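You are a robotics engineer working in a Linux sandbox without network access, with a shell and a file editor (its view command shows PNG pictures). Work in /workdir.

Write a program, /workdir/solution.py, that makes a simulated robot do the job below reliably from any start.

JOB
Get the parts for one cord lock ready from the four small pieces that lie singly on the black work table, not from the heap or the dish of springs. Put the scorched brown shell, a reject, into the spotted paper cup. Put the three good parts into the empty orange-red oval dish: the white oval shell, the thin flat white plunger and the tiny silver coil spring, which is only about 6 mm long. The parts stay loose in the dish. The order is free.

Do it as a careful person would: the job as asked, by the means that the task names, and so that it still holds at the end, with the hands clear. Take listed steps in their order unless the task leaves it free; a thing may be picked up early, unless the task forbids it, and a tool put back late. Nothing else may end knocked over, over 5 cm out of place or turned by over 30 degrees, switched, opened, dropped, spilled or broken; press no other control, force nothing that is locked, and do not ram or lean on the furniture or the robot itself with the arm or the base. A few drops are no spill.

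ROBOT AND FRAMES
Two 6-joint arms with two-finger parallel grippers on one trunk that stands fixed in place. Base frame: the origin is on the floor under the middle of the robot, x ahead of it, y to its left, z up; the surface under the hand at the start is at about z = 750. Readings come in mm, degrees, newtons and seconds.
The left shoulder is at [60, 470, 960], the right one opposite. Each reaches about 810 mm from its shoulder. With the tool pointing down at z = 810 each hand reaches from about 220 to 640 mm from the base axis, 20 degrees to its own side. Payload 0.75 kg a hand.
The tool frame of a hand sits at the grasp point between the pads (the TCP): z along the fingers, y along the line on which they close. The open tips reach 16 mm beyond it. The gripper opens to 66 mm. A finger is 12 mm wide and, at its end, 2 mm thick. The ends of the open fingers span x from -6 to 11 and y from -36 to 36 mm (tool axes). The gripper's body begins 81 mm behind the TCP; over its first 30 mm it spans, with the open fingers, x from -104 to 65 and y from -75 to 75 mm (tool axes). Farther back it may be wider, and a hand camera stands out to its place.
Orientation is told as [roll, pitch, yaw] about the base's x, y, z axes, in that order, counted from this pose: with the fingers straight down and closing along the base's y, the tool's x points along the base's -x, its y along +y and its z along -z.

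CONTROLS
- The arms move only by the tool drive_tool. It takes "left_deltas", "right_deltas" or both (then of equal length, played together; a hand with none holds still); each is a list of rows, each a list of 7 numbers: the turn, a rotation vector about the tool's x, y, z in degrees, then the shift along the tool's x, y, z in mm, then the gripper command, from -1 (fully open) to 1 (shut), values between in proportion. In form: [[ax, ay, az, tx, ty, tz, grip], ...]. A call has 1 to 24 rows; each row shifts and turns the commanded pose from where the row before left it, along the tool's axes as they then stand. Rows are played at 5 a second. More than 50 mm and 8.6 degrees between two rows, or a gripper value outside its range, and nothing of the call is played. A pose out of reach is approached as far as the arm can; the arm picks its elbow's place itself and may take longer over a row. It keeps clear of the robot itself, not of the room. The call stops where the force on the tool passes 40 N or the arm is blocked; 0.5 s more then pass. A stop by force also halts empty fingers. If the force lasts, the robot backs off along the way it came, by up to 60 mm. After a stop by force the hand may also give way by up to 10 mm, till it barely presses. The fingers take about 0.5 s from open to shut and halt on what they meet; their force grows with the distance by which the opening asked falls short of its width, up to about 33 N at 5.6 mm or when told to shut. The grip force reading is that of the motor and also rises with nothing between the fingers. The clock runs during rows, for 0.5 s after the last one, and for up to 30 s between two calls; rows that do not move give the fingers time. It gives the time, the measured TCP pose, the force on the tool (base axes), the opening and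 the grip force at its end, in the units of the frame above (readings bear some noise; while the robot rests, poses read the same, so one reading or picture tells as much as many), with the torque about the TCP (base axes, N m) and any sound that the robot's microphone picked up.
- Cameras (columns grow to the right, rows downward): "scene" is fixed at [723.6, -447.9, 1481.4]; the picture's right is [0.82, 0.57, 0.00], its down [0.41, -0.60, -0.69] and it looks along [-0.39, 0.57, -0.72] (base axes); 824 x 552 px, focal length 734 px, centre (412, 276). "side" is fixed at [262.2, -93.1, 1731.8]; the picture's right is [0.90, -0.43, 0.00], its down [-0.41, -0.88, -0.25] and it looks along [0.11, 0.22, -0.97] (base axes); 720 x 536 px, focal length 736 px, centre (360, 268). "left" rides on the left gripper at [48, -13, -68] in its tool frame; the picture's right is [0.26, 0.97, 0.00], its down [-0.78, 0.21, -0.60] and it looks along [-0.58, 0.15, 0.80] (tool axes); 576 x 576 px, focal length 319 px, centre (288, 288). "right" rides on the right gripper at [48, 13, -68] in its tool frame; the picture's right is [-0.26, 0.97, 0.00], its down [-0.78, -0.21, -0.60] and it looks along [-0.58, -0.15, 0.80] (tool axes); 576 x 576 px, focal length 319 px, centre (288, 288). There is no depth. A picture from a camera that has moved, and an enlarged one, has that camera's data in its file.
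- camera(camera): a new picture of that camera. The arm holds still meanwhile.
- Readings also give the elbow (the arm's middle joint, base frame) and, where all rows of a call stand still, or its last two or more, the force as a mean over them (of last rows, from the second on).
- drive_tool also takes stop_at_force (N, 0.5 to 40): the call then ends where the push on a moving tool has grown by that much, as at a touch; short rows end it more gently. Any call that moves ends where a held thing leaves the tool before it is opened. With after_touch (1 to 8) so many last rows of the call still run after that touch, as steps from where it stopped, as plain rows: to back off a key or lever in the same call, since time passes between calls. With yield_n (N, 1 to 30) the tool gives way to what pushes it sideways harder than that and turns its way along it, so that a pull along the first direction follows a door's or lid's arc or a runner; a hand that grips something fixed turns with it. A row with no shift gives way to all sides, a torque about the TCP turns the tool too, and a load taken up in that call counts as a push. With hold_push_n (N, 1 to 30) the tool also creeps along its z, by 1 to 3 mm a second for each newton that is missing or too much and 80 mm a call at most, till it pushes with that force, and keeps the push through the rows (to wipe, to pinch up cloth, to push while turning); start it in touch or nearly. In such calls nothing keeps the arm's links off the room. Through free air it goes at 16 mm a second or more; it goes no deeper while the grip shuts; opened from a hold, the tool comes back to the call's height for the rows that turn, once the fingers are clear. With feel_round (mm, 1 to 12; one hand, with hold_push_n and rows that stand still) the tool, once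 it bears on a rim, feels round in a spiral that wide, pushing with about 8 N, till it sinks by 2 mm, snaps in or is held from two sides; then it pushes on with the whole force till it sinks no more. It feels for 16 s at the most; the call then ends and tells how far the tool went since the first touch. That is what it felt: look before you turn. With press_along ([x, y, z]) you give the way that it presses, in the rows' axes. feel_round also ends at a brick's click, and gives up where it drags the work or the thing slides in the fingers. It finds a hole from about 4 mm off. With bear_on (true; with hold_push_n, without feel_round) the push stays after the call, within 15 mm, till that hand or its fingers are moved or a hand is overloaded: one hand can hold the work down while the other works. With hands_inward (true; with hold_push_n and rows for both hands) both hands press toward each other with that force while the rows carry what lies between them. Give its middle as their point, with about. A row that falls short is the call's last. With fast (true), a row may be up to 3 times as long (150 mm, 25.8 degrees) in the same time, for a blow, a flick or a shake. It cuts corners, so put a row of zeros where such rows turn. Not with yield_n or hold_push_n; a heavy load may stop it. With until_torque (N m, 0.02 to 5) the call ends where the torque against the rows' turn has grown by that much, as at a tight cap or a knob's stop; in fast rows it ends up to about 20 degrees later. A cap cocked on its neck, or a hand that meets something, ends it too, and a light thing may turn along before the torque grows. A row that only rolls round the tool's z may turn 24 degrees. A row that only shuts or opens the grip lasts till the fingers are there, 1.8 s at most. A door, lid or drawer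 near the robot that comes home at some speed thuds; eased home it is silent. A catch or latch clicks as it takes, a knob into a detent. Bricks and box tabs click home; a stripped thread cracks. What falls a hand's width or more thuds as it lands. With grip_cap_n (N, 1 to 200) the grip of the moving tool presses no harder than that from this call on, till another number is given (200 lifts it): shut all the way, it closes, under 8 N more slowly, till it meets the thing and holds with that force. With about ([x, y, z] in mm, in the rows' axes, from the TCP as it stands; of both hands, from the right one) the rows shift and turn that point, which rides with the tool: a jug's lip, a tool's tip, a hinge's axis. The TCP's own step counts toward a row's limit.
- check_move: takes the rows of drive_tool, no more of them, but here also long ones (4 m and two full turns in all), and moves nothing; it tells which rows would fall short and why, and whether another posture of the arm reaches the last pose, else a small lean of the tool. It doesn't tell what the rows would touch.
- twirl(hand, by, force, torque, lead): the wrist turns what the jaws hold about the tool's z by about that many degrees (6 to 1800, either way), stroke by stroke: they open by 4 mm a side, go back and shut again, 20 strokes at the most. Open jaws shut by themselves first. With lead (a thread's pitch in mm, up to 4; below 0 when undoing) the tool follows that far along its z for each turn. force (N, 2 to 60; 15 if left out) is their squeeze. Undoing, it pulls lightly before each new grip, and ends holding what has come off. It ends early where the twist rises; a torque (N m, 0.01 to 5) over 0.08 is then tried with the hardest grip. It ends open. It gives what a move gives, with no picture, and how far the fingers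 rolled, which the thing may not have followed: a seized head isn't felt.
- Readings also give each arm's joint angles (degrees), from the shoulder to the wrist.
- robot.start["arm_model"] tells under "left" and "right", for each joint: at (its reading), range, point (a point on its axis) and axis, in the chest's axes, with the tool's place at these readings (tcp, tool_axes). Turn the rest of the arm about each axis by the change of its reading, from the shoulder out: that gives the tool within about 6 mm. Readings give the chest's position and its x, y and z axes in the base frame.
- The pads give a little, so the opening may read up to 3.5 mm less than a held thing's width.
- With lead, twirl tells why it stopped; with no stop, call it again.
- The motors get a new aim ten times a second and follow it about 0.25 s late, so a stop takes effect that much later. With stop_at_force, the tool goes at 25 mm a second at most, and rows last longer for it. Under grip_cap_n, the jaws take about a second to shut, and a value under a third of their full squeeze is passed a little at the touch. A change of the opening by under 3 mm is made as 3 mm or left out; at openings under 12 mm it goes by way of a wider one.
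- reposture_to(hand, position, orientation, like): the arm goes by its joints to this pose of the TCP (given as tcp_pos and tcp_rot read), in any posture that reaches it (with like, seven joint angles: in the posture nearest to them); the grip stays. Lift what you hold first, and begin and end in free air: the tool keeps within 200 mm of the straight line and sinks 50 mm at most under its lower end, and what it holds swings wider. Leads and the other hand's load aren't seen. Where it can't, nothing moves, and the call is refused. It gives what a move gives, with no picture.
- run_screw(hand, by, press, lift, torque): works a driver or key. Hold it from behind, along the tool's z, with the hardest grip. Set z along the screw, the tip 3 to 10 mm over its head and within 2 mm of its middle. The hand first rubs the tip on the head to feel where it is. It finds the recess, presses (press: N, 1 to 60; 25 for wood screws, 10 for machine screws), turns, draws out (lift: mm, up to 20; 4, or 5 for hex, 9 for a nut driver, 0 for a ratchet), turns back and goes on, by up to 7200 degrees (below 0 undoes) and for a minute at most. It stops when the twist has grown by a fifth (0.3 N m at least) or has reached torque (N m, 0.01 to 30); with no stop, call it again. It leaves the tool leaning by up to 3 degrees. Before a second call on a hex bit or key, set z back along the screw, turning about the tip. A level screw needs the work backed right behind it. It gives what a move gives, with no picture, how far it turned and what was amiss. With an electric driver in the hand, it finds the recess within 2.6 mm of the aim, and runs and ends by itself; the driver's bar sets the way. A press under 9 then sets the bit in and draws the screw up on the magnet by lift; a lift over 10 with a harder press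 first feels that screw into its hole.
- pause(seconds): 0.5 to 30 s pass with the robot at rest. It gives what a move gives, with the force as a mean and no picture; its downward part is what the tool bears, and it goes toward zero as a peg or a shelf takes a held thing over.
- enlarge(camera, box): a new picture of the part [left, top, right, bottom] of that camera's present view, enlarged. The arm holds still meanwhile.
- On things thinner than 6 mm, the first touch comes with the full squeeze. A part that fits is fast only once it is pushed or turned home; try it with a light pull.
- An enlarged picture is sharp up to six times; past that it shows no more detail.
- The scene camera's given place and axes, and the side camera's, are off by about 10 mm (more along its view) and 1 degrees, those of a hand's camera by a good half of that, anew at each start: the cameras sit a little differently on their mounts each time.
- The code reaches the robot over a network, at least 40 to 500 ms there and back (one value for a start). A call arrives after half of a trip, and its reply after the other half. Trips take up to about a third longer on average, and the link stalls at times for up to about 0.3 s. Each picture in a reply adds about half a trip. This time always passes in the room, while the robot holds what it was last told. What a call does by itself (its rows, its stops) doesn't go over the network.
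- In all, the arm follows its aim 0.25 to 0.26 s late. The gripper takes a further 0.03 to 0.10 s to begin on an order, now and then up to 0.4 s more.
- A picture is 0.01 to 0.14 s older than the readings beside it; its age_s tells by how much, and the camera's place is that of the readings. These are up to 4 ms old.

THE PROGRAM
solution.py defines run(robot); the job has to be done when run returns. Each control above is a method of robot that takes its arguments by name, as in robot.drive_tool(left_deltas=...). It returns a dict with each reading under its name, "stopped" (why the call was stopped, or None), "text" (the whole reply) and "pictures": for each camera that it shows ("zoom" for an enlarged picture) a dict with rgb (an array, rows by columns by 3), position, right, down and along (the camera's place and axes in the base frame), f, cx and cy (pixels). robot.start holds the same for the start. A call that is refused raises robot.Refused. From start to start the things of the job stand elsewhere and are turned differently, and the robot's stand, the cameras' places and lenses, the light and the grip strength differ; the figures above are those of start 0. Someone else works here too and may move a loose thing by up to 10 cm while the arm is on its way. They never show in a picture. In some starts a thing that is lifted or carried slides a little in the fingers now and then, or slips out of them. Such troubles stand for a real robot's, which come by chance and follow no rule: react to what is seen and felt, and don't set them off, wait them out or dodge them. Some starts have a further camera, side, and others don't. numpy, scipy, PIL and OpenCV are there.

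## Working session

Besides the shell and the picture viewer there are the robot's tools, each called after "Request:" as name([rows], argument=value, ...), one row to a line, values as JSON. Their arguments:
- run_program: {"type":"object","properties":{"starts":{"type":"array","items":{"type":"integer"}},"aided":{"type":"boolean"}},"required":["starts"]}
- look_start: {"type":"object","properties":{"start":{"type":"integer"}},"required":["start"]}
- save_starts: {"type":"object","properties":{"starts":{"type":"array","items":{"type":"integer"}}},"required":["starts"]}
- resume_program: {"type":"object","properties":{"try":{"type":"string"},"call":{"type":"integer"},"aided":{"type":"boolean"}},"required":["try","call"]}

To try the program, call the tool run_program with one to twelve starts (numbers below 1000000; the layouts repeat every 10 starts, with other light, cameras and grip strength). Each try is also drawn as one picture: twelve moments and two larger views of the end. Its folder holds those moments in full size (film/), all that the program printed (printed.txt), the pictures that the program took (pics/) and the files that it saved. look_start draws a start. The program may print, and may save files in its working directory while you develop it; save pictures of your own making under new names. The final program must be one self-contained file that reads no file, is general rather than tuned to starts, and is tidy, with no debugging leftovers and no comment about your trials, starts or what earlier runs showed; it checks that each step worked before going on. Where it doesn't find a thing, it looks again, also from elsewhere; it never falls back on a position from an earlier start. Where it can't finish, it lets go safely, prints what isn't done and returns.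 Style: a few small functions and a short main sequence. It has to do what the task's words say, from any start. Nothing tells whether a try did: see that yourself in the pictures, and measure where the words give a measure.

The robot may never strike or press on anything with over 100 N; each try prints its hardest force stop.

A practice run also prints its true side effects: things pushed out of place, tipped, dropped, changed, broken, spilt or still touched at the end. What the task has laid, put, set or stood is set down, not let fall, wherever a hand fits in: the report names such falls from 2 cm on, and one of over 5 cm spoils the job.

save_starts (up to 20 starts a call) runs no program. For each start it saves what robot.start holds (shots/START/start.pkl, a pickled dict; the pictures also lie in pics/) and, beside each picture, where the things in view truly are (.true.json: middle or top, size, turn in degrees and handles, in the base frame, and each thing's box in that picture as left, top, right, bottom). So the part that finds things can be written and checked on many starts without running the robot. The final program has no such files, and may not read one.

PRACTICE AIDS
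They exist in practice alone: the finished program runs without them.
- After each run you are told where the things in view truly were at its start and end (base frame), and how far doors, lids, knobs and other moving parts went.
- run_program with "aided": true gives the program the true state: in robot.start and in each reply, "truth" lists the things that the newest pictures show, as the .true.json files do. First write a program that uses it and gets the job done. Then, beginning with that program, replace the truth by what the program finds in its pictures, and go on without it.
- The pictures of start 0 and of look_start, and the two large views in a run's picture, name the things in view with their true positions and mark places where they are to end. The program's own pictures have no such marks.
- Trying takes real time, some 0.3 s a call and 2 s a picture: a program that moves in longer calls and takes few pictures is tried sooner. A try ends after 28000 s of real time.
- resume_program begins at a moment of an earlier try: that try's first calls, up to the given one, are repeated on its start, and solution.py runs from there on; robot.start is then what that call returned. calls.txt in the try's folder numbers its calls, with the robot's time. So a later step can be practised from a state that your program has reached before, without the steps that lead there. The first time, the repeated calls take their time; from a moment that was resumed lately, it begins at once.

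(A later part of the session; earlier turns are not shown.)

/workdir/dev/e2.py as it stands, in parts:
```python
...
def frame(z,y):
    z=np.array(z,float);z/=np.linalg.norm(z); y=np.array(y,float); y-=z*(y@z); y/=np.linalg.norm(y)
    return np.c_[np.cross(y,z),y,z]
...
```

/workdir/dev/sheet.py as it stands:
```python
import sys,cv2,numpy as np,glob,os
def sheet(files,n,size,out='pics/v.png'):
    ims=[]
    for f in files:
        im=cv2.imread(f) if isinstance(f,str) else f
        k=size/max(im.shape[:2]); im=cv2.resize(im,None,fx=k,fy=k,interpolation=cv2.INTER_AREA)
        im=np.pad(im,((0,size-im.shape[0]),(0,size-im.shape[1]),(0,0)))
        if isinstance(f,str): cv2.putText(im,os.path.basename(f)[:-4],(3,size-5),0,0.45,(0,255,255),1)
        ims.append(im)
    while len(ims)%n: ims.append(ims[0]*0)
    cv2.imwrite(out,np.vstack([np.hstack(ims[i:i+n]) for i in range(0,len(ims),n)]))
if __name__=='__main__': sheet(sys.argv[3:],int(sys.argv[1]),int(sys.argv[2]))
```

View /workdir/pics/v.png

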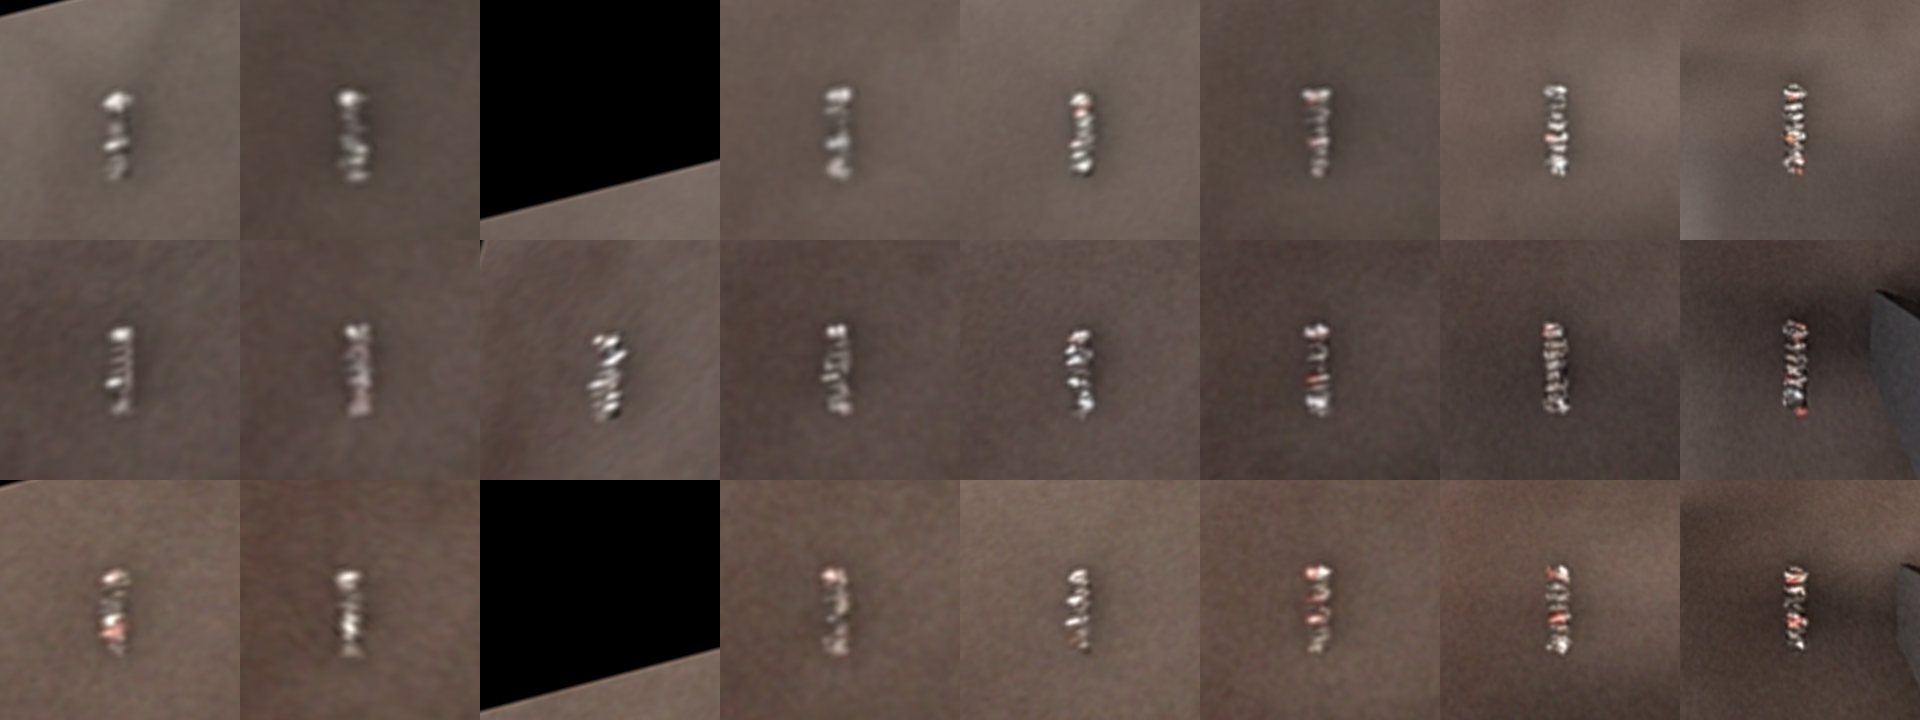

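```bash
cd /workdir; mkdir -p src; cat > src/a_head.py <<'E'
"""Sort the four loose pieces of a cord lock: good parts into the dish, the reject into the cup.

Each arm first learns from its own camera how its readings are off. It then takes a piece under
that camera's guidance, with its fingertips on the table, and sets it down where it belongs.
Lengths are in mm, angles in degrees, places in the base frame.
"""
from collections import namedtuple

import cv2
import numpy as np
from scipy import ndimage
from scipy.optimize import least_squares
from scipy.spatial.transform import Rotation

TABLE = 750.0
WORK_MIDDLE, WORK_HALF = np.array([430.0, 20.0]), 330.0
THICKNESS = {"reject": 7.0, "shell": 7.0, "plunger": 3.0, "spring": 3.0}
DISH_AXES, DISH_HEIGHT, DISH_FLOOR = np.array([117.0, 69.0]), 27.0, 3.0
CUP_RIM, CUP_FOOT, CUP_HEIGHT = 35.5, 25.5, 75.0

UP = np.array([0.0, 0.0, 1.0])
DOWN = np.diag([-1.0, 1.0, -1.0])
TIP = np.array([3.0, 0.0, 16.0])  # the point between the finger ends, in the tool's axes
TIP_HALF = 5.5
FULL_OPENING = 66.0
BEARINGS = np.arange(0.0, 180.0, 3.0)

Piece = namedtuple("Piece", "name xy widths in_dish strength")  # widths: one for each of BEARINGS
Dish = namedtuple("Dish", "xy angle score")
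Cup = namedtuple("Cup", "xy score")


class Trouble(Exception):
    """A step did not work out."""


# ---------------------------------------------------------------- geometry

def turn(vector):
    return Rotation.from_rotvec(vector, degrees=True).as_matrix()


def heading(angle):
    return np.stack([np.cos(np.radians(angle)), np.sin(np.radians(angle))], -1)


def at_height(xy, height):
    """The points that lie so high over the table."""
    xy = np.asarray(xy, float)
    return np.concatenate([xy, np.full(xy.shape[:-1] + (1,), TABLE + height)], -1)


def apart(a, b):
    return np.linalg.norm(np.asarray(a)[..., :2] - np.asarray(b)[..., :2], axis=-1)


def attitude(aim):
    """The tool's axes for an aim: (lean of the tip toward x, lean toward y, yaw)."""
    aim = np.asarray(aim, float)
    lean = np.stack([aim[..., 1], -aim[..., 0], 0 * aim[..., 0]], -1)
    return turn(lean) @ turn(aim[..., 2:] * UP) @ DOWN


def finger(opening, side, back):
    """Corners of a finger's cross-sections that far back from its end, counted from TIP."""
    corners = []
    for b in back:
        for x in (-TIP_HALF - 0.38 * min(b, 72), TIP_HALF + 0.19 * b + 8 * (b > 60)):
            for y in (0.1 * b, min(1.8 + 0.46 * b, 28)):
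                corners.append([x, side * (opening / 2 + y), -b])
    return np.array(corners)


E
cat > src/b_vision.py <<'E'
# ---------------------------------------------------------------- seeing

class View:
    """A picture with its camera's pose; `free` marks the pixels that no finger covers."""

    def __init__(self, picture, pose=None):
        self.rgb, self.f = np.ascontiguousarray(picture["rgb"]), picture["f"]
        self.centre = np.array([picture["cx"], picture["cy"]]) - 0.5
        self.position, self.axes = pose or camera_pose(picture)
        self.free = np.ones(self.rgb.shape[:2], np.uint8)

    def pixel(self, points):
        seen = (points - self.position) @ self.axes
        return self.centre + self.f * seen[..., :2] / np.maximum(seen[..., 2:], 1e-3)

    def hide(self, points, margin):
        hull = cv2.convexHull(np.clip(self.pixel(points), -9000, 9000).astype(np.int32))
        cv2.fillPoly(self.free, [hull], 0)
        cv2.polylines(self.free, [hull], True, 0, int(2 * margin * self.f / 95) + 1)

    def sample(self, image, points):
        """The image's values at a grid of points, and where these are in plain view."""
        uv = np.clip(self.pixel(points), -9, 9000).astype(np.float32)
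        return (cv2.remap(image, uv, None, cv2.INTER_LINEAR, borderMode=cv2.BORDER_REPLICATE),
                cv2.remap(self.free, uv, None, cv2.INTER_NEAREST) > 0)

    def from_above(self, middle, half, step, height):
        """A square of the level plane at that height: its picture, its seen part and its places."""
        xy = grid(middle, half, step)
        return (*self.sample(self.rgb, at_height(xy, height)), xy)


def camera_pose(picture):
    axes = np.column_stack([picture[name] for name in ("right", "down", "along")])
    return np.array(picture["position"], float), axes


def grid(middle, half, step):
    line = np.arange(-half, half + step / 2, step)
    return np.stack(np.meshgrid(middle[0] + line, middle[1] + line, indexing="ij"), -1)


def is_orange(rgb):
    red, green, blue = np.moveaxis(rgb.astype(float), -1, 0)
    return (red > 110) & (red - green > 0.2 * red + 8) & (red - blue > 0.22 * red + 8) & (green - blue < 0.22 * red)


def disc(radius):
    return cv2.getStructuringElement(cv2.MORPH_ELLIPSE, (2 * max(1, round(radius)) + 1,) * 2)


def median(image, size):
    return cv2.medianBlur(image, 2 * round(size / 2) + 1).astype(np.float32)


def lone_blobs(mask, seen, step, least, most):
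    """The mask's patches of that area that are wholly in view: (window, patch, ring round it)."""
    count, labels, stats, _ = cv2.connectedComponentsWithStats(mask.astype(np.uint8))
    pad = round(7 / step)
    for i in range(1, count):
        left, top, width, height, area = stats[i]
        if not least < area * step ** 2 < most or max(width, height) * step > 40:
            continue
        window = np.s_[max(top - pad, 0):top + height + pad, max(left - pad, 0):left + width + pad]
        patch = ndimage.binary_fill_holes(labels[window] == i)
        distance = ndimage.distance_transform_edt(~patch) * step
        ring = (distance > 2.5) & (distance < 6) & seen[window]
        if seen[window][distance < 0.8].all() and ring.sum() * step ** 2 > 40 and mask[window][ring].mean() < 0.15:
            yield window, patch, ring


def outline(view, xy, thickness):
    """Middle and widths of a flat thing whose silhouette covers these places, 2 mm over the table."""
    rise = view.position[2] - TABLE
    xy = view.position[:2] + (xy - view.position[:2]) * (rise - thickness / 2) / (rise - 2)
    along = xy @ heading(BEARINGS).T
    low, high = along.min(0), along.max(0)
    middle = np.linalg.lstsq(heading(BEARINGS), (low + high) / 2, rcond=None)[0]
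    flank = 0.6 * thickness * np.abs(heading(BEARINGS) @ (middle - view.position[:2])) / rise
    return middle, high - low - flank


def plastic_pieces(view, rgb, seen, xy, step):
    """Shells and plungers: patches brighter or browner than what they lie on."""
    ground = cv2.resize(median(np.ascontiguousarray(rgb[::4, ::4]), 12 / step), rgb.shape[1::-1])
    rise = cv2.GaussianBlur(rgb, (0, 0), 0.8) - ground
    bright = (rise > np.minimum(0.42 * ground + 14, 0.4 * (255 - ground) + 14)).any(-1)
    brown = (rise[..., 0] - rise[..., 2] > 28) & (rise[..., 1] - rise[..., 2] > 12)
    mask = cv2.morphologyEx(((bright | brown) & seen).astype(np.uint8), cv2.MORPH_CLOSE, disc(1 / step))
    for window, patch, ring in lone_blobs(mask, seen, step, 100, 620):
        red, green, blue = np.median(rgb[window][patch & (mask[window] > 0)], 0)
        around = np.median(rgb[window][ring], 0)
        in_dish = bool(is_orange(around))
        widths = outline(view, xy[window][patch], 5)[1]
        if red - blue > 0.33 * red and green - blue > 0.1 * red:
            name = "reject"
        elif green > around[1] + 25 and red - blue < 0.25 * red:
            name = "plunger" if widths[(widths.argmin() + 30) % 60] < 20 else "shell"
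        else:
            continue
        middle, widths = outline(view, xy[window][patch], THICKNESS[name])
        fill = patch.sum() * step ** 2 / (widths.min() * widths[(widths.argmin() + 30) % 60])
        if 12 < widths.min() < 21.5 and 17 < widths.max() < 29 and fill > 0.6:
            yield Piece(name, middle, widths, in_dish, 1.0)


def springs(view, rgb, seen, xy, step):
    """Springs: short streaks of fine glitter on a smooth ground."""
    grey = rgb.mean(-1).astype(np.uint8)
    ground = median(grey, 9 / step)
    glitter = cv2.GaussianBlur(np.abs(grey - ground) / (ground + 25), (0, 0), 0.7 / step)
    mask = (glitter > 0.045 + 1.5 * np.median(glitter[seen])) & seen
    for window, patch, ring in lone_blobs(mask, seen, step, 8, 130):
        strength = np.percentile(glitter[window][patch], 90)
        core = patch & (glitter[window] > 0.4 * strength)
        middle, widths = outline(view, xy[window][core], THICKNESS["spring"])
        calm = np.percentile(glitter[window][ring], 90)
        if widths.min() < 6.5 and 5 < widths.max() < 17 and widths.max() > 1.6 * widths.min() and strength > 3 * calm:
            yield Piece("spring", middle, widths, bool(is_orange(np.median(rgb[window][ring], 0))), strength / calm)


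def find_pieces(view, middle=WORK_MIDDLE, half=WORK_HALF):
    step = float(np.clip(half / 300, 0.2, 0.5))
    rgb, seen, xy = view.from_above(middle, half, step, 2)
    if not seen.any():
        return []
    rgb[~seen] = np.median(rgb[seen], 0)
    plastic = list(plastic_pieces(view, rgb, seen, xy, step))
    return plastic + [s for s in springs(view, rgb, seen, xy, step) if all(apart(s.xy, p.xy) > 16 for p in plastic)]


def dish_radius(xy, dish):
    """1 on the dish's rim, 0 at its middle."""
    own = (xy - dish.xy) @ heading([dish.angle, dish.angle + 90]).T
    return np.linalg.norm(own / DISH_AXES, axis=-1)


def find_dish(view, middle=WORK_MIDDLE, half=WORK_HALF):
    """The oval that best covers the orange; its score is about the share of it that is in view."""
    rgb, seen, xy = view.from_above(middle, half, 3, DISH_HEIGHT)
    orange = (is_orange(rgb) & seen).astype(np.float32)
    best = Dish(middle, 0, 0)
    for angle in range(0, 180, 6):
        radius = dish_radius(grid((0, 0), 150, 3), Dish(np.zeros(2), angle, 0))
        inside, around = (radius < 1).astype(np.float32), ((radius >= 1) & (radius < 1.28)).astype(np.float32)
        score = (cv2.filter2D(orange, -1, 1.5 * inside - 2 * around, borderType=cv2.BORDER_CONSTANT)
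                 - cv2.filter2D(seen.astype(np.float32), -1, 0.5 * inside, borderType=cv2.BORDER_CONSTANT))
        peak = np.unravel_index(score.argmax(), score.shape)
        best = max(best, Dish(xy[peak], angle, score[peak] / inside.sum()), key=lambda dish: dish.score)
    return best


def cup_evidence(view, xy):
    """For each place of a grid: how well a cup there would explain the picture's edges, up to 1."""
    pale = np.log(cv2.GaussianBlur(view.rgb[..., 1:].mean(-1).astype(np.float32), (0, 0), 0.8) + 25)
    away = xy - view.position[:2]
    total, count = np.zeros(xy.shape[:2]), np.zeros(xy.shape[:2])
    for out in heading(np.arange(0, 360, 10)):
        inner, seen_inner = view.sample(pale, at_height(xy + (CUP_RIM - 1.5) * out, CUP_HEIGHT))
        outer, seen_outer = view.sample(pale, at_height(xy + (CUP_RIM + 1.5) * out, CUP_HEIGHT))
        wall_shows = -(away @ out) - CUP_RIM > 0.1 * (view.position[2] - TABLE - CUP_HEIGHT)
        step = np.where(wall_shows, np.abs(inner - outer), inner - outer)
        seen = seen_inner & seen_outer
        total += seen * np.clip(step / np.where(wall_shows, 0.2, 0.5), -0.3, 1)
        count += seen
    return total / np.maximum(count, 18)


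def find_cup(views, middle=WORK_MIDDLE, half=WORK_HALF):
    for reach, step in ((half, 2), (4, 0.4)):
        xy = grid(middle, reach, step)
        score = np.mean([cup_evidence(view, xy) for view in views], 0)
        peak = np.unravel_index(score.argmax(), score.shape)
        middle = xy[peak]
    return Cup(middle, score[peak])


E
cat > dev/tv.py <<'E'
import pickle,json,glob,sys,time,os
exec(open('src/a_head.py').read()+open('src/b_vision.py').read())
np.set_printoptions(precision=0,suppress=True,linewidth=200)
NM={'scorched reject shell':'reject','cord lock shell':'shell','cord lock plunger':'plunger','orange dish':'dish','spotted paper cup':'cup'}
from collections import Counter
cnt=Counter()
for s in sorted(int(x) for x in os.listdir('shots'))[int(sys.argv[1]):int(sys.argv[2])]:
    d=pickle.load(open(f'shots/{s}/start.pkl','rb'))
    T={}
    for f in glob.glob(f'shots/{s}/pics/*.true.json'):
        for t in json.load(open(f))['things']:
            if t['name'] in NM: T[NM[t['name']]]=np.array(t['centre'][:2])
    T['spring']=T['plunger']+[-1,110]
    out=f'{s}:'
    for cam,pic in d['pictures'].items():
        v=View(pic); t0=time.time()
        if cam in('left','right'):
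            R=Rotation.from_euler('xyz',d[cam+'_tcp_rot'],degrees=True).as_matrix()@DOWN
            for side in(-1,1): v.hide(d[cam+'_tcp_pos']+(TIP+finger(66,side,(0,52,72)))@R.T,8)
        ps=find_pieces(v); dish=find_dish(v); cup=find_cup([v])
        out+=f' | {cam[:2]} '+''.join(p.name[:2]+('' if apart(p.xy,T[p.name])<45 else f'!{p.xy}{p.strength:.0f}')+' ' for p in ps)+f'D{dish.score:.2f}{"!" if apart(dish.xy,T["dish"])>45 else ""} C{cup.score:.2f}{"!" if apart(cup.xy,T["cup"])>45 else ""}'
    print(out,round(time.time()-t0,1))
E
python3 dev/tv.py 0 20
```

```text
0: | sc pl sh re sp![173. 137.]3 sp![ 190. -213.]8 sp sp![340. 236.]5 sp![349. 296.]4 sp![ 394. -150.]3 sp![ 417. -150.]4 sp![563. 109.]19 sp![571.  85.]12 sp![580.  98.]47 sp![589. 117.]8 sp![592.  91.]9 D0.93 C0.88 | ri pl sh pl![ 619. -242.]1 sp sp![397.  57.]3 sp![ 720. -229.]5 sp![ 755. -254.]4 sp![ 760. -116.]3 D0.73 C0.56! | le sh sp![266. 290.]5 sp![268. 263.]7 sp![285. 348.]5 sp sp![475. 233.]3 sp![591. 122.]15 sp![592. 148.]21 sp![610. 247.]3 D0.46! C0.62 | si sh![ 299. -117.]1 sh re sp![187.  61.]8 sp![268. 250.]5 sp![290. 250.]7 sp![293. 294.]7 sp![ 305. -171.]7 sp![305. 267.]4 sp![304. -90.]5 sp![309. 298.]6 sp![328. 168.]4 sp![ 345. -167.]4 sp![373. -14.]9 sp![377. -51.]10 sp![ 408. -131.]3 sp![ 412. -243.]11 sp![438. -15.]6 sp![ 440. -207.]5 sp![452. -83.]4 sp![ 461. -125.]3 sp![469. 330.]5 sp![487. 340.]5 sp![502. 348.]6 sp![ 515. -161.]4 sp![ 569. -125.]4 sp![ 584. -178.]4 sp![ 588. -110.]4 sp![642. 166.]4 sp![666. 150.]3 D0.49! C0.98 1.0
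1: | sc pl sh sh![ 421. -194.]1 re sp sp![ 407. -215.]7 sp![422. -91.]4 sp![439. 255.]8 sp![445. 231.]10 sp![453. 249.]34 sp![691. 117.]4 sp![ 697. -304.]4 sp![715. -75.]4 D0.72 C0.95 | ri pl sh pl![ 544. -200.]1 sp sp![373.   6.]3 sp![528.   8.]3 sp![ 646. -198.]7 sp![ 669. -304.]5 sp![ 672. -253.]3 sp![ 681. -242.]4 sp![684. -81.]4 sp![ 757. -289.]4 sp![ 757. -245.]7 D0.81 C0.52! | le sh sp![466. 277.]4 sp![665. 285.]6 sp![669. 314.]5 D0.47! C0.94 | si re![205. 334.]1 pl sh re sp![125. -12.]7 sp![ 154. -158.]4 sp![ 170. -207.]4 sp![ 183. -283.]9 sp![181. 188.]3 sp![193. -89.]4 sp![262. 342.]8 sp![291. 284.]9 sp![301. 247.]14 sp![ 339. -142.]4 sp![434. 349.]6 D0.25! C0.86 0.8
2: | sc sh re sp![113. -44.]5 sp sp![413. 176.]3 sp![419. 141.]8 sp![436. 147.]47 sp![436. 164.]23 sp![488. -36.]5 D0.20! C0.91 | ri sh![323.  22.]1 pl![ 570. -155.]1 sp![311.  39.]3 sp![486. -86.]4 sp![ 505. -131.]4 sp![ 669. -143.]3 sp![677.  45.]6 sp![688. -24.]5 sp![689. -51.]4 sp![ 704. -197.]3 sp![ 711. -246.]5 sp![ 712. -183.]4 D0.84 C0.49 | le sh sp![651. 309.]4 sp![755. 310.]4 D0.24! C0.78 | si pl sh re sp![195. 326.]9 sp![ 309. -308.]13 sp![315. 324.]3 sp![467. -99.]3 sp![480.  76.]3 sp![ 488. -292.]4 sp![492.  88.]6 sp![544. 127.]5 sp![554. 155.]4 sp![563.  18.]6 sp![565.  58.]4 sp![ 578. -193.]3 sp![573.  52.]5 sp![601.  93.]4 sp![609.  14.]4 sp![647. 177.]3 sp![653.  18.]3 sp![ 663. -106.]4 sp![ 672. -243.]9 sp![683. -74.]10 sp![ 689. -175.]3 sp![718. 101.]6 sp![736. 135.]3 sp![755.  -4.]14 sp![756. 306.]5 sp![757. 141.]4 D0.80 C0.92 1.0
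3: | sc pl sh re sh![722. 189.]1 sp sp![260. 282.]3 sp![314.  77.]3 sp![388. -99.]4 sp![403. 344.]4 sp![414. 268.]4 sp![513. 347.]5 sp![512. 308.]3 sp![531. 321.]5 sp![556. 205.]27 sp![580. 214.]34 sp![687. 327.]8 sp![760. 157.]26 D0.96 C0.97 | ri sp![ 381. -112.]4 sp![ 451. -161.]3 sp![ 515. -242.]5 sp![ 603. -254.]5 sp![ 620. -187.]6 sp![ 650. -283.]5 sp![ 659. -164.]4 sp![ 662. -299.]3 sp![ 753. -206.]4 D0.86 C0.57! | le sp![268. 324.]8 sp![269. 297.]6 sp![531. 260.]3 sp![545. 190.]13 sp![560. 176.]6 sp![638. 230.]4 sp![750. 264.]3 sp![760. 216.]4 D0.46 C0.56! | si pl sh sh![ 503. -162.]1 re sp![ 218. -137.]7 sp![ 246. -147.]5 sp![276. 331.]5 sp![310. -40.]6 sp![313. 343.]5 sp![323. 237.]8 sp![328. 336.]8 sp![336. -73.]11 sp![356. -65.]11 sp![369.  78.]3 sp![384. 246.]12 sp![383. 273.]6 sp![391.  61.]5 sp![ 485. -209.]8 sp![ 487. -160.]5 sp![670. -64.]5 sp![ 683. -165.]7 D0.78 C0.87 0.8
4: | sc pl sh re pl![ 722. -219.]1 sp sp![434. 111.]7 sp![ 528. -108.]3 sp![624. 286.]11 sp![640. 248.]6 sp![670. 282.]20 sp![682. 255.]5 sp![694. 281.]4 D0.87 C0.47! | ri pl sh![ 608. -150.]1 sp![398. 147.]3 sp![410. -47.]3 sp![ 540. -123.]3 sp![563.  -5.]4 sp![ 722. -232.]6 sp![ 739. -245.]3 sp![ 754. -265.]5 D0.69 C0.56! | le sh sp![605. 319.]3 sp![614. 268.]10 sp![641. 269.]18 sp![703. 329.]3 D0.61 C0.46 | si pl sh re sp![ 110. -137.]4 sp![138. 252.]3 sp![172. 138.]4 sp![185. 148.]8 sp![191. 199.]5 sp![202. 174.]4 sp![212. 125.]4 sp![242. -35.]4 sp![283. 232.]3 sp![285. 254.]6 sp sp![296. 227.]3 sp![342. -36.]4 sp![ 353. -199.]3 sp![ 369. -196.]10 sp![390.  72.]3 sp![399.  90.]3 sp![ 617. -310.]24 D0.84 C0.84 1.0
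5: | sc pl sh sp![141.   9.]4 sp![142. -47.]3 sp sp![329. -31.]3 sp![479. 313.]4 sp![502.  75.]5 sp![503.  94.]5 sp![523.  76.]11 D0.93 C0.55! | ri pl sh sp sp![ 636. -152.]5 sp![664. -36.]5 sp![ 672. -194.]3 D0.86 C0.51! | le sh sp![489. 300.]3 sp![517. 239.]6 sp![526. 226.]13 sp![538. 240.]9 sp![632. 298.]5 sp![759. 182.]4 D0.60 C0.85 | si pl sh pl![414. -83.]1 re sp![ 154. -266.]5 sp![217. -78.]5 sp sp![ 268. -100.]7 sp![336. 264.]3 sp![340.  36.]3 sp![409. 264.]3 sp![569. 256.]3 sp![664.  -7.]21 sp![704. 348.]4 sp![738. 333.]5 sp![751. 333.]5 D0.68 C0.94 0.9
6: | sc pl sh re sp![332.  66.]4 sp![ 458. -162.]4 sp![ 462. -175.]5 sp![ 471. -184.]3 sp![ 485. -229.]3 sp![559. -12.]3 sp![ 593. -245.]5 D0.78 C0.97 | ri sp![ 444. -148.]4 sp![ 452. -167.]4 sp![ 645. -224.]4 sp![ 721. -270.]3 D0.93 C0.57! | le sh sp![520. 198.]5 sp![525. 184.]4 sp![539. 196.]5 sp![602. 285.]4 D0.60 C0.81 | si pl sh re sp sp![378.  69.]4 sp![484. 188.]24 sp![ 563. -273.]5 sp![597. 348.]13 sp![ 608. -212.]4 sp![ 639. -156.]6 sp![ 677. -247.]4 sp![705. 332.]12 sp![756. 165.]5 D0.73 C0.77 0.9
7: | sc pl sh re sp![161. 343.]3 sp![ 210. -194.]4 sp sp![497. -33.]4 sp![531. 157.]4 sp![554. 153.]25 sp![569. 118.]25 sp![580. 162.]30 sp![590. 126.]28 D0.92 C0.92 | ri pl sh sh![ 547. -133.]1 pl![ 617. -264.]1 sp sp![ 422. -176.]3 sp![ 730. -134.]5 sp![ 732. -158.]3 D0.62 C0.55! | le pl sh re sp![266. 284.]7 sp![266. 317.]6 sp sp![364. 266.]3 sp![625. 133.]9 sp![628. 161.]9 sp![641. 148.]18 sp![650. 119.]4 sp![727. 102.]4 sp![743. 182.]5 D0.28! C0.60! | si pl sh re sp![107. 249.]6 sp![ 120. -233.]3 sp![ 133. -187.]7 sp![ 143. -239.]4 sp![ 163. -306.]7 sp![175. 295.]8 sp![176. -27.]8 sp![178. -11.]3 sp![210.  97.]5 sp![ 215. -117.]6 sp![ 216. -129.]4 sp sp![ 313. -310.]20 sp![405. 304.]9 sp![ 734. -207.]4 D0.85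 C0.79 0.9
8: | sc pl sh re sp![369. -95.]3 sp![399. 301.]3 sp![468. 298.]4 sp![541. 189.]44 sp![547. 207.]40 sp![556. 186.]12 sp![589. 343.]8 D0.90 C0.69 | ri pl sh sh![323. 107.]1 pl![ 523. -182.]1 sp![304. -71.]3 sp![487. -45.]5 sp![ 493. -158.]4 sp![ 511. -158.]4 sp![ 530. -158.]3 sp![ 547. -159.]4 sp![ 617. -174.]4 sp![ 639. -271.]4 sp![ 650. -158.]4 sp![ 683. -304.]3 sp![ 719. -213.]4 sp![ 724. -254.]3 D0.85 C0.54! | le sh sp![569. 298.]4 sp![629. 326.]4 sp![642. 203.]4 sp![642. 250.]4 sp![660. 332.]3 sp![756. 310.]25 D0.36 C0.95 | si pl sh re sp![ 172. -280.]7 sp![ 183. -274.]6 sp![ 213. -304.]6 sp![229. 302.]4 sp sp![328. -84.]3 sp![ 335. -306.]7 sp![374. 252.]4 sp![378. 199.]3 sp![407. 183.]10 sp![419. 290.]4 sp![506. 221.]4 sp![572. 214.]4 sp![581. 299.]3 sp![590. 320.]3 sp![634.   3.]4 sp![ 661. -172.]4 sp![673. -85.]4 sp![675. -69.]6 sp![ 693. -303.]4 sp![ 688. -285.]4 sp![693. 291.]3 sp![ 697. -224.]5 sp![720.  80.]8 sp![742.  77.]9 sp![755.  78.]7 D0.89 C0.88 0.8
9: | sc pl sh re sp![104. 308.]5 sp![262. 270.]3 sp sp![417.  43.]5 sp![ 417. -150.]4 sp![445. 322.]4 sp![515. 220.]4 sp![518. 263.]6 sp![617.  35.]15 sp![634.  32.]24 sp![662. -10.]5 sp![681. 337.]4 D0.88 C0.80 | ri pl sh pl![ 603. -254.]1 sp sp![ 703. -250.]6 D0.66 C0.50! | le sh sp![289. 232.]5 sp![289. 257.]6 sp![310. 319.]12 sp![607.  51.]22 sp![666.  65.]3 sp![752.  22.]7 D0.56! C0.52! | si pl sh re sh![ 697. -272.]1 sp![ 125. -140.]3 sp![133. 219.]5 sp![171. -62.]6 sp![173. -16.]3 sp![ 213. -113.]4 sp![212. -48.]4 sp![279. 104.]3 sp sp![ 297. -219.]6 sp![295. 107.]5 sp![ 297. -196.]8 sp![296.  91.]6 sp![ 444. -159.]4 sp![483. 350.]8 sp![501. 349.]5 sp![ 508. -213.]3 sp![ 691. -229.]9 sp![714.  47.]3 D0.87 C0.96 0.8
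10: | sc pl sh re sp![208.  85.]4 sp sp![344. 229.]4 sp![364. 282.]4 sp![439. 228.]4 sp![450. 227.]3 sp![547. 229.]3 sp![635. 130.]60 sp![637. 179.]92 sp![729. -92.]6 D0.89 C0.94 | ri pl sh sp sp![ 527. -112.]4 sp![ 541. -201.]4 sp![ 602. -270.]5 sp![ 717. -212.]3 sp![ 747. -307.]4 D0.58 C0.44! | le pl sh re sp![232. 267.]7 sp![233. 238.]6 sp![253. 330.]4 sp![255. 303.]4 sp sp![433.  48.]5 sp![757.  52.]6 D0.52! C0.71! | si pl sh re sp![114. -65.]3 sp![137. 240.]6 sp![177.  65.]5 sp![190. 208.]3 sp![217.  61.]4 sp![218.  81.]3 sp sp![ 510. -161.]3 sp![ 511. -134.]3 sp![599. 344.]4 D0.89 C1.00 0.8
11: | sc pl sh sh![519.  79.]1 sp sp![ 262. -107.]4 sp![316. 286.]8 sp![ 333. -162.]4 D0.60 C0.97 | ri pl sh sp sp![269. -70.]4 sp![ 331. -206.]3 sp![ 491. -106.]6 sp![ 683. -120.]7 sp![ 712. -256.]3 sp![ 711. -298.]3 sp![ 720. -287.]3 D0.76 C0.47! | le sh sp![189. 299.]6 sp![206. 297.]4 sp sp![433. 249.]4 sp![524. 290.]4 sp![590. 294.]5 sp![729. 266.]3 sp![753. 269.]4 D0.66 C0.86 | si pl sh re sp![102. 146.]14 sp![101. 182.]3 sp![100. 330.]5 sp![115. 120.]8 sp![120. 140.]6 sp![ 123. -267.]4 sp![139. 174.]3 sp![ 151. -269.]6 sp![174. 280.]6 sp![176. -51.]5 sp![ 297. -167.]9 sp![ 295. -143.]7 sp![406. 269.]8 sp![ 468. -163.]3 sp![665. -67.]6 sp![ 675. -167.]5 D0.71 C0.73 0.8
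12: | sc pl sh re sp sp![424. 149.]24 sp![428. 118.]21 sp![447. 153.]6 sp![456. 123.]15 sp![ 587. -272.]4 sp![ 758. -182.]5 D0.89 C0.95 | ri sp![421. 122.]26 sp![427. 109.]8 sp![440. 127.]22 sp![ 480. -171.]4 sp![ 485. -120.]6 sp![ 517. -128.]3 sp![ 608. -124.]4 sp![ 627. -123.]4 sp![ 645. -122.]3 sp![ 668. -137.]4 sp![ 683. -120.]3 sp![687. -43.]3 sp![ 712. -241.]3 D0.92 C0.56! | le sh sp![178. 299.]3 sp sp![225. 346.]4 sp![474. 329.]4 D0.66 C0.98 | si pl sh![317.  30.]1 sh re sh![ 532. -185.]1 sh![ 643. -123.]1 sp sp![ 334. -177.]8 sp![376. 350.]14 sp![ 408. -151.]10 sp![434. -94.]10 sp![ 562. -146.]4 sp![ 581. -164.]6 sp![679. -30.]10 sp![750. 301.]3 D0.75 C0.98 0.8
13: | sc pl sh re sp![152.  14.]3 sp![155. 215.]3 sp sp![338. 333.]3 sp![563. 203.]54 sp![569. 185.]12 sp![641. 323.]3 sp![725. 347.]4 D0.95 C0.75 | ri pl sh sh![351.  64.]1 sp![ 659. -301.]4 sp![ 674. -302.]5 D0.88 C0.46! | le sp![258. 337.]8 sp![259. 309.]5 sp![352.  42.]4 sp![428.  15.]3 sp![478. 262.]3 sp![538. 194.]22 sp![604. 282.]4 sp![606. 266.]5 sp![625. 231.]3 sp![760. 109.]3 D0.45 C0.64! | si pl![129. -85.]1 pl sh re sh![ 737. -277.]1 sp![149. 296.]6 sp![176. 233.]4 sp![232. 197.]4 sp sp![296. 186.]6 sp![ 758. -205.]3 D0.86 C0.76 0.9
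14: | sc pl sh re sp![179. 253.]5 sp![216. 168.]3 sp![218. 248.]4 sp sp![368. 297.]3 sp![385. 297.]5 sp![435. 297.]6 sp![464. 350.]3 sp![525.   3.]7 sp![546. -54.]9 sp![632. 277.]136 sp![689. 294.]5 D0.95 C0.68 | ri pl sh![551.   6.]1 sp sp![ 676. -119.]3 sp![ 708. -125.]4 sp![ 712. -158.]3 sp![ 715. -248.]3 sp![ 739. -164.]3 sp![740.  -2.]4 sp![ 743. -242.]4 D0.45 C0.52! | le sh sp sp![601. 272.]8 sp![617. 284.]8 sp![628. 271.]15 sp![734. 277.]5 D0.55 C0.68 | si pl sh re sp![101. -32.]3 sp![156.  19.]3 sp![ 162. -115.]4 sp![174.  79.]5 sp![ 215. -140.]4 sp![442. 335.]4 sp![ 518. -122.]5 sp![758. 303.]3 D0.89 C0.95 0.8
15: | sc pl sh re sp![165. 310.]4 sp sp![281. -15.]5 sp![364.  98.]3 sp![402. -16.]3 sp![529. 221.]25 sp![575. 213.]6 sp![578. 225.]5 sp![ 660. -285.]7 sp![ 679. -190.]4 sp![ 681. -235.]4 sp![ 723. -189.]11 sp![ 743. -190.]7 sp![756. 105.]4 D0.84 C0.83 | ri pl sh sh![486. -27.]1 pl![ 542. -162.]1 sp![377. -57.]3 sp![ 512. -180.]3 sp![ 617. -224.]4 sp![ 649. -238.]6 sp![ 667. -260.]3 sp![665. -40.]6 sp![ 671. -199.]4 D0.72 C0.56! | le re sp![679. 295.]4 sp![733. 317.]26 D0.35! C0.57! | si pl sh re sp![200. 187.]3 sp![206. 271.]4 sp![ 289. -297.]3 sp![426. 297.]6 sp![426. 322.]5 sp![439. 320.]5 sp![ 465. -112.]3 sp![466.  42.]4 sp![ 572. -222.]4 sp![ 580. -301.]3 sp![663. -20.]5 D0.85 C0.99 0.9
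16: | sc pl sh sp sp![309.  84.]3 sp![345. -98.]4 sp![380. 345.]5 sp![386. -96.]3 sp![419. 300.]4 sp![469. 221.]5 sp![608. 269.]5 D0.95 C0.48 | ri pl sh sh![359.  66.]1 sp![ 159. -218.]4 sp![350.  90.]3 sp![ 455. -172.]5 sp![465. -99.]3 sp![ 492. -175.]4 sp![ 511. -175.]4 sp![ 529. -175.]4 sp![ 548. -175.]4 sp![ 590. -175.]4 sp![ 609. -191.]4 sp![ 618. -265.]3 sp![ 633. -175.]4 sp![ 634. -285.]6 sp![ 640. -228.]3 sp![640. -76.]8 sp![ 647. -170.]3 sp![ 661. -230.]3 sp![ 710. -228.]4 sp![ 713. -268.]4 D0.78 C0.57! | le sh sp![299. 340.]8 sp![531. 185.]10 D0.63 C0.71 | si pl sh re sp![ 114. -208.]4 sp![ 124. -191.]7 sp![ 123. -226.]4 sp![ 143. -224.]5 sp sp![240. 331.]5 sp![258. 280.]3 sp![ 281. -295.]4 sp![313. 322.]3 sp![318. 332.]4 sp![350. 273.]10 sp![361. 243.]4 D0.86 C0.85 0.9
17: | sc pl sh sh![379.   8.]1 re sp![144.  64.]8 sp![ 168. -245.]3 sp![194.  54.]10 sp sp![385.  53.]3 sp![409.  16.]4 sp![484. 333.]4 sp![496. 330.]8 sp![524. 169.]3 sp![536. 245.]6 sp![535. 275.]8 sp![566. 188.]4 sp![573. 150.]4 D0.78 C0.93 | ri pl sh sh![ 555. -121.]1 pl![ 625. -259.]1 pl![ 731. -280.]1 sp sp![ 421. -167.]3 sp![ 537. -305.]3 sp![ 547. -232.]4 sp![ 564. -280.]4 sp![ 625. -236.]4 sp![ 727. -249.]4 D0.64 C0.50! | le pl sh re sp![192. 150.]12 sp![263. 268.]8 sp![290. 338.]5 sp sp![603. 148.]18 sp![621. 136.]24 sp![647. 123.]6 sp![740. -31.]3 sp![754. 200.]4 D0.61! C0.70! | si pl sh re sp![116. 146.]5 sp![126. 213.]3 sp![139. 191.]15 sp![135. 230.]8 sp![ 142. -232.]6 sp![ 173. -308.]29 sp![188.  16.]3 sp![208.   1.]6 sp![ 209. -310.]4 sp![ 209. -111.]4 sp![209.  60.]4 sp sp![310. 159.]3 sp![ 384. -261.]6 sp![ 514. -209.]4 sp![582. 147.]4 D0.88 C0.93 0.9
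18: | sc pl sh re sp sp![326.  84.]3 sp![430. 278.]4 sp![513.  -8.]3 sp![526.  -8.]4 sp![ 528. -246.]3 sp![ 555. -247.]3 sp![564.  -7.]5 sp![582.  -6.]5 sp![647.  -6.]3 sp![683. -77.]6 sp![ 683. -109.]4 sp![728. -40.]3 sp![729. -91.]4 D0.38! C0.96 | ri sh![480. -48.]1 sp![327.  98.]5 sp![342. -72.]3 sp![ 494. -161.]3 sp![ 523. -178.]11 sp![ 619. -178.]7 sp![ 632. -217.]4 sp![ 643. -275.]4 sp![657. -80.]3 sp![659. -65.]4 sp![ 665. -157.]13 sp![ 673. -123.]3 sp![ 760. -159.]3 D0.75 C0.54! | le sh sp![616. 288.]3 sp![634. 315.]9 D0.46 C0.97 | si pl sh sh![ 598. -103.]1 sp sp![379.  47.]3 sp![ 411. -215.]5 sp![ 421. -225.]5 sp![ 442. -169.]3 sp![ 523. -109.]20 sp![543. 310.]4 sp![ 588. -264.]3 sp![ 664. -116.]15 sp![678.  -7.]5 sp![ 694. -242.]4 sp![725. 159.]4 D0.76 C0.94 1.0
19: | sc pl sh re sp![170. 123.]10 sp![165. 148.]8 sp![170.  32.]4 sp![177. 348.]4 sp![ 199. -266.]4 sp![209. -65.]8 sp![231. 269.]4 sp sp![310. 257.]4 sp![323. 266.]3 sp![341. 264.]3 sp![407.  16.]3 sp![ 481. -116.]3 sp![606.  43.]14 sp![619.  54.]57 sp![619.  33.]14 sp![ 706. -102.]3 sp![755. 208.]4 D0.95 C1.00 | ri pl sh pl![ 596. -252.]1 sp sp![695. -53.]3 D0.67 C0.50! | le sh sp![321. 270.]10 sp![322. 295.]7 sp![335. 294.]6 sp![336. 348.]8 D0.50! C0.61! | si pl sh pl![ 527. -240.]1 re sp![190. -18.]3 sp![211.  62.]8 sp sp![332. 287.]6 sp![ 367. -308.]4 sp![ 378. -308.]7 sp![ 391. -212.]5 sp![ 393. -279.]4 sp![394. 246.]4 sp![447. 237.]5 sp![462. 196.]13 sp![ 467. -283.]3 sp![485. 177.]5 sp![629. 257.]4 sp![655. 201.]5 sp![ 737. -268.]4 sp![735. -48.]4 sp![741. -96.]3 D0.71 C0.94 1.0
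```

Request:
save_starts(starts=[20,21,22,23,24,25,26,27,28,29,30,31,32,33,34,35,36,37,38,39])

```text
shots/20: start.pkl, pics/000_scene.true.json, pics/000_right.true.json, pics/000_left.true.json, pics/000_side.true.json
shots/21: start.pkl, pics/000_scene.true.json, pics/000_right.true.json, pics/000_left.true.json, pics/000_side.true.json
shots/22: start.pkl, pics/000_scene.true.json, pics/000_right.true.json, pics/000_left.true.json, pics/000_side.true.json
shots/23: start.pkl, pics/000_scene.true.json, pics/000_right.true.json, pics/000_left.true.json, pics/000_side.true.json
shots/24: start.pkl, pics/000_scene.true.json, pics/000_right.true.json, pics/000_left.true.json, pics/000_side.true.json
shots/25: start.pkl, pics/000_scene.true.json, pics/000_right.true.json, pics/000_left.true.json, pics/000_side.true.json
shots/26: start.pkl, pics/000_scene.true.json, pics/000_right.true.json, pics/000_left.true.json, pics/000_side.true.json
shots/27: start.pkl, pics/000_scene.true.json, pics/000_right.true.json, pics/000_left.true.json, pics/000_side.true.json
shots/28: start.pkl, pics/000_scene.true.json, pics/000_right.true.json, pics/000_left.true.json, pics/000_side.true.json
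shots/29: start.pkl, pics/000_scene.true.json, pics/000_right.true.json, pics/000_left.true.json, pics/000_side.true.json
shots/30: start.pkl, pics/000_scene.true.json, pics/000_right.true.json, pics/000_left.true.json, pics/000_side.true.json
shots/31: start.pkl, pics/000_scene.true.json, pics/000_right.true.json, pics/000_left.true.json, pics/000_side.true.json
shots/32: start.pkl, pics/000_scene.true.json, pics/000_right.true.json, pics/000_left.true.json, pics/000_side.true.json
shots/33: start.pkl, pics/000_scene.true.json, pics/000_right.true.json, pics/000_left.true.json, pics/000_side.true.json
shots/34: start.pkl, pics/000_scene.true.json, pics/000_right.true.json, pics/000_left.true.json, pics/000_side.true.json
shots/35: start.pkl, pics/000_scene.true.json, pics/000_right.true.json, pics/000_left.true.json, pics/000_side.true.json
shots/36: start.pkl, pics/000_scene.true.json, pics/000_right.true.json, pics/000_left.true.json, pics/000_side.true.json
shots/37: start.pkl, pics/000_scene.true.json, pics/000_right.true.json, pics/000_left.true.json, pics/000_side.true.json
shots/38: start.pkl, pics/000_scene.true.json, pics/000_right.true.json, pics/000_left.true.json, pics/000_side.true.json
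shots/39: start.pkl, pics/000_scene.true.json, pics/000_right.true.json, pics/000_left.true.json, pics/000_side.true.json
```

```bash
cd /workdir; cat > dev/col.py <<'E'
import pickle,json,glob,sys,time,os
exec(open('src/a_head.py').read()+open('src/b_vision.py').read())
np.set_printoptions(precision=2,suppress=True,linewidth=200)
from collections import defaultdict
S=defaultdict(list)
for s in range(40):
    d=pickle.load(open(f'shots/{s}/start.pkl','rb'))
    for cam,pic in d['pictures'].items():
        rgb=pic['rgb'].astype(float); k='hand' if cam in('left','right') else 'fix'
        for t in json.load(open(f'shots/{s}/pics/000_{cam}.true.json'))['things']:
            if 'box' not in t: continue
            l,tp,r,b=t['box']; c=rgb[tp:b,l:r].reshape(-1,3)
            if t['name']=='orange dish' and len(c)>5000:
                c=c[(c[:,0]>np.percentile(c[:,0],60)*0.85)&(c[:,0]-c[:,2]>15)]
                sat=(c[:,0]-c[:,1])/c[:,0]
                S[k,'dish p25'].append(c[np.argsort(sat)[len(c)//4]]); S[k,'dish p75'].append(c[np.argsort(sat)[3*len(c)//4]])
            if t['name'] in('scorched reject shell','cord lock shell') and len(c)>120 and tp>8 and l>8:
                S[k,t['name'][:8]].append(np.median(c[c[:,0]>np.percentile(c[:,0],60)],0))
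                if t['name'][0]=='c': S[k,'table'].append(np.median(rgb[tp-8:b+8,l-8:l-2].reshape(-1,3),0))
        if cam=='left': S[k,'floor'].append(np.median(rgb[20:200,530:570].reshape(-1,3),0))
for k,v in sorted(S.items()):
    v=np.array(v); q=[0,10,50,90,100]
    print(k,len(v),'R',np.percentile(v[:,0],q).round(),'(R-G)/R',np.percentile(1-v[:,1]/v[:,0],q),'(G-B)/R',np.percentile((v[:,1]-v[:,2])/v[:,0],q))
E
python3 dev/col.py
```

```text
('fix', 'cord loc') 80 R [nan nan nan nan nan] (R-G)/R [nan nan nan nan nan] (G-B)/R [nan nan nan nan nan]
('fix', 'dish p25') 80 R [172. 227. 250. 255. 255.] (R-G)/R [0.03 0.29 0.46 0.61 0.67] (G-B)/R [0.01 0.05 0.07 0.09 0.11]
('fix', 'dish p75') 80 R [185. 212. 243. 255. 255.] (R-G)/R [0.17 0.46 0.58 0.66 0.69] (G-B)/R [0.04 0.06 0.08 0.09 0.1 ]
('fix', 'scorched') 77 R [nan nan nan nan nan] (R-G)/R [nan nan nan nan nan] (G-B)/R [nan nan nan nan nan]
('fix', 'table') 80 R [ 39.  61.  83. 118. 148.] (R-G)/R [0.06 0.12 0.18 0.23 0.27] (G-B)/R [-0.03  0.02  0.06  0.09  0.12]
('hand', 'cord loc') 58 R [nan nan nan nan nan] (R-G)/R [nan nan nan nan nan] (G-B)/R [nan nan nan nan nan]
('hand', 'dish p25') 78 R [215. 232. 253. 255. 255.] (R-G)/R [0.2  0.34 0.43 0.52 0.57] (G-B)/R [0.03 0.05 0.07 0.09 0.12]
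('hand', 'dish p75') 78 R [216. 224. 249. 255. 255.] (R-G)/R [0.4  0.48 0.57 0.61 0.64] (G-B)/R [0.03 0.06 0.08 0.1  0.11]
('hand', 'floor') 40 R [ 86. 150. 168. 197. 209.] (R-G)/R [0.05 0.21 0.26 0.29 0.29] (G-B)/R [-0.01  0.03  0.06  0.08  0.11]
('hand', 'scorched') 31 R [180. 202. 225. 255. 255.] (R-G)/R [0.13 0.16 0.22 0.27 0.28] (G-B)/R [0.12 0.15 0.17 0.2  0.22]
('hand', 'table') 58 R [ 67.  71.  84. 105. 132.] (R-G)/R [0.01 0.1  0.17 0.21 0.25] (G-B)/R [-0.03  0.03  0.06  0.09  0.11]
numpy/_core/fromnumeric.py:3860: RuntimeWarning: Mean of empty slice.
  return _methods._mean(a, axis=axis, dtype=dtype,
numpy/_core/_methods.py:136: RuntimeWarning: invalid value encountered in divide
  ret = um.true_divide(
```

```bash
cd /workdir; cat > dev/shelf.py <<'E'
import pickle
exec(open('src/a_head.py').read()+open('src/b_vision.py').read())
from sheet import sheet
ims=[]
for s,cam in ((6,'scene'),(1,'scene'),(2,'scene'),(5,'side'),(7,'side'),(3,'scene')):
    d=pickle.load(open(f'shots/{s}/start.pkl','rb')); v=View(d['pictures'][cam]); im=(255*(v.rgb[...,::-1]/255)**.6).astype('uint8').copy()
    for x,z,c in ((170,833,(0,255,0)),(170,793,(0,255,255))):
        for y in range(-600,601,40):
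            u=v.pixel(np.array([x,y,z*1.])); 
            if abs(u).max()<2000: cv2.circle(im,(int(u[0]),int(u[1])),2,c,-1)
    ims.append(cv2.resize(im,(600,400)))
cv2.imwrite('pics/v.png',np.vstack([np.hstack(ims[:3]),np.hstack(ims[3:])]))
E
PYTHONPATH=dev python3 dev/shelf.py
```

```text
Traceback (most recent call last):
  File "/workdir/dev/shelf.py", line 2, in <module>
    exec(open('src/a_head.py').read()+open('src/b_vision.py').read())
    ~~~~^^^^^^^^^^^^^^^^^^^^^^^^^^^^^^^^^^^^^^^^^^^^^^^^^^^^^^^^^^^^^
  File "<string>", line 9, in <module>
ModuleNotFoundError: No module named 'cv2'
```

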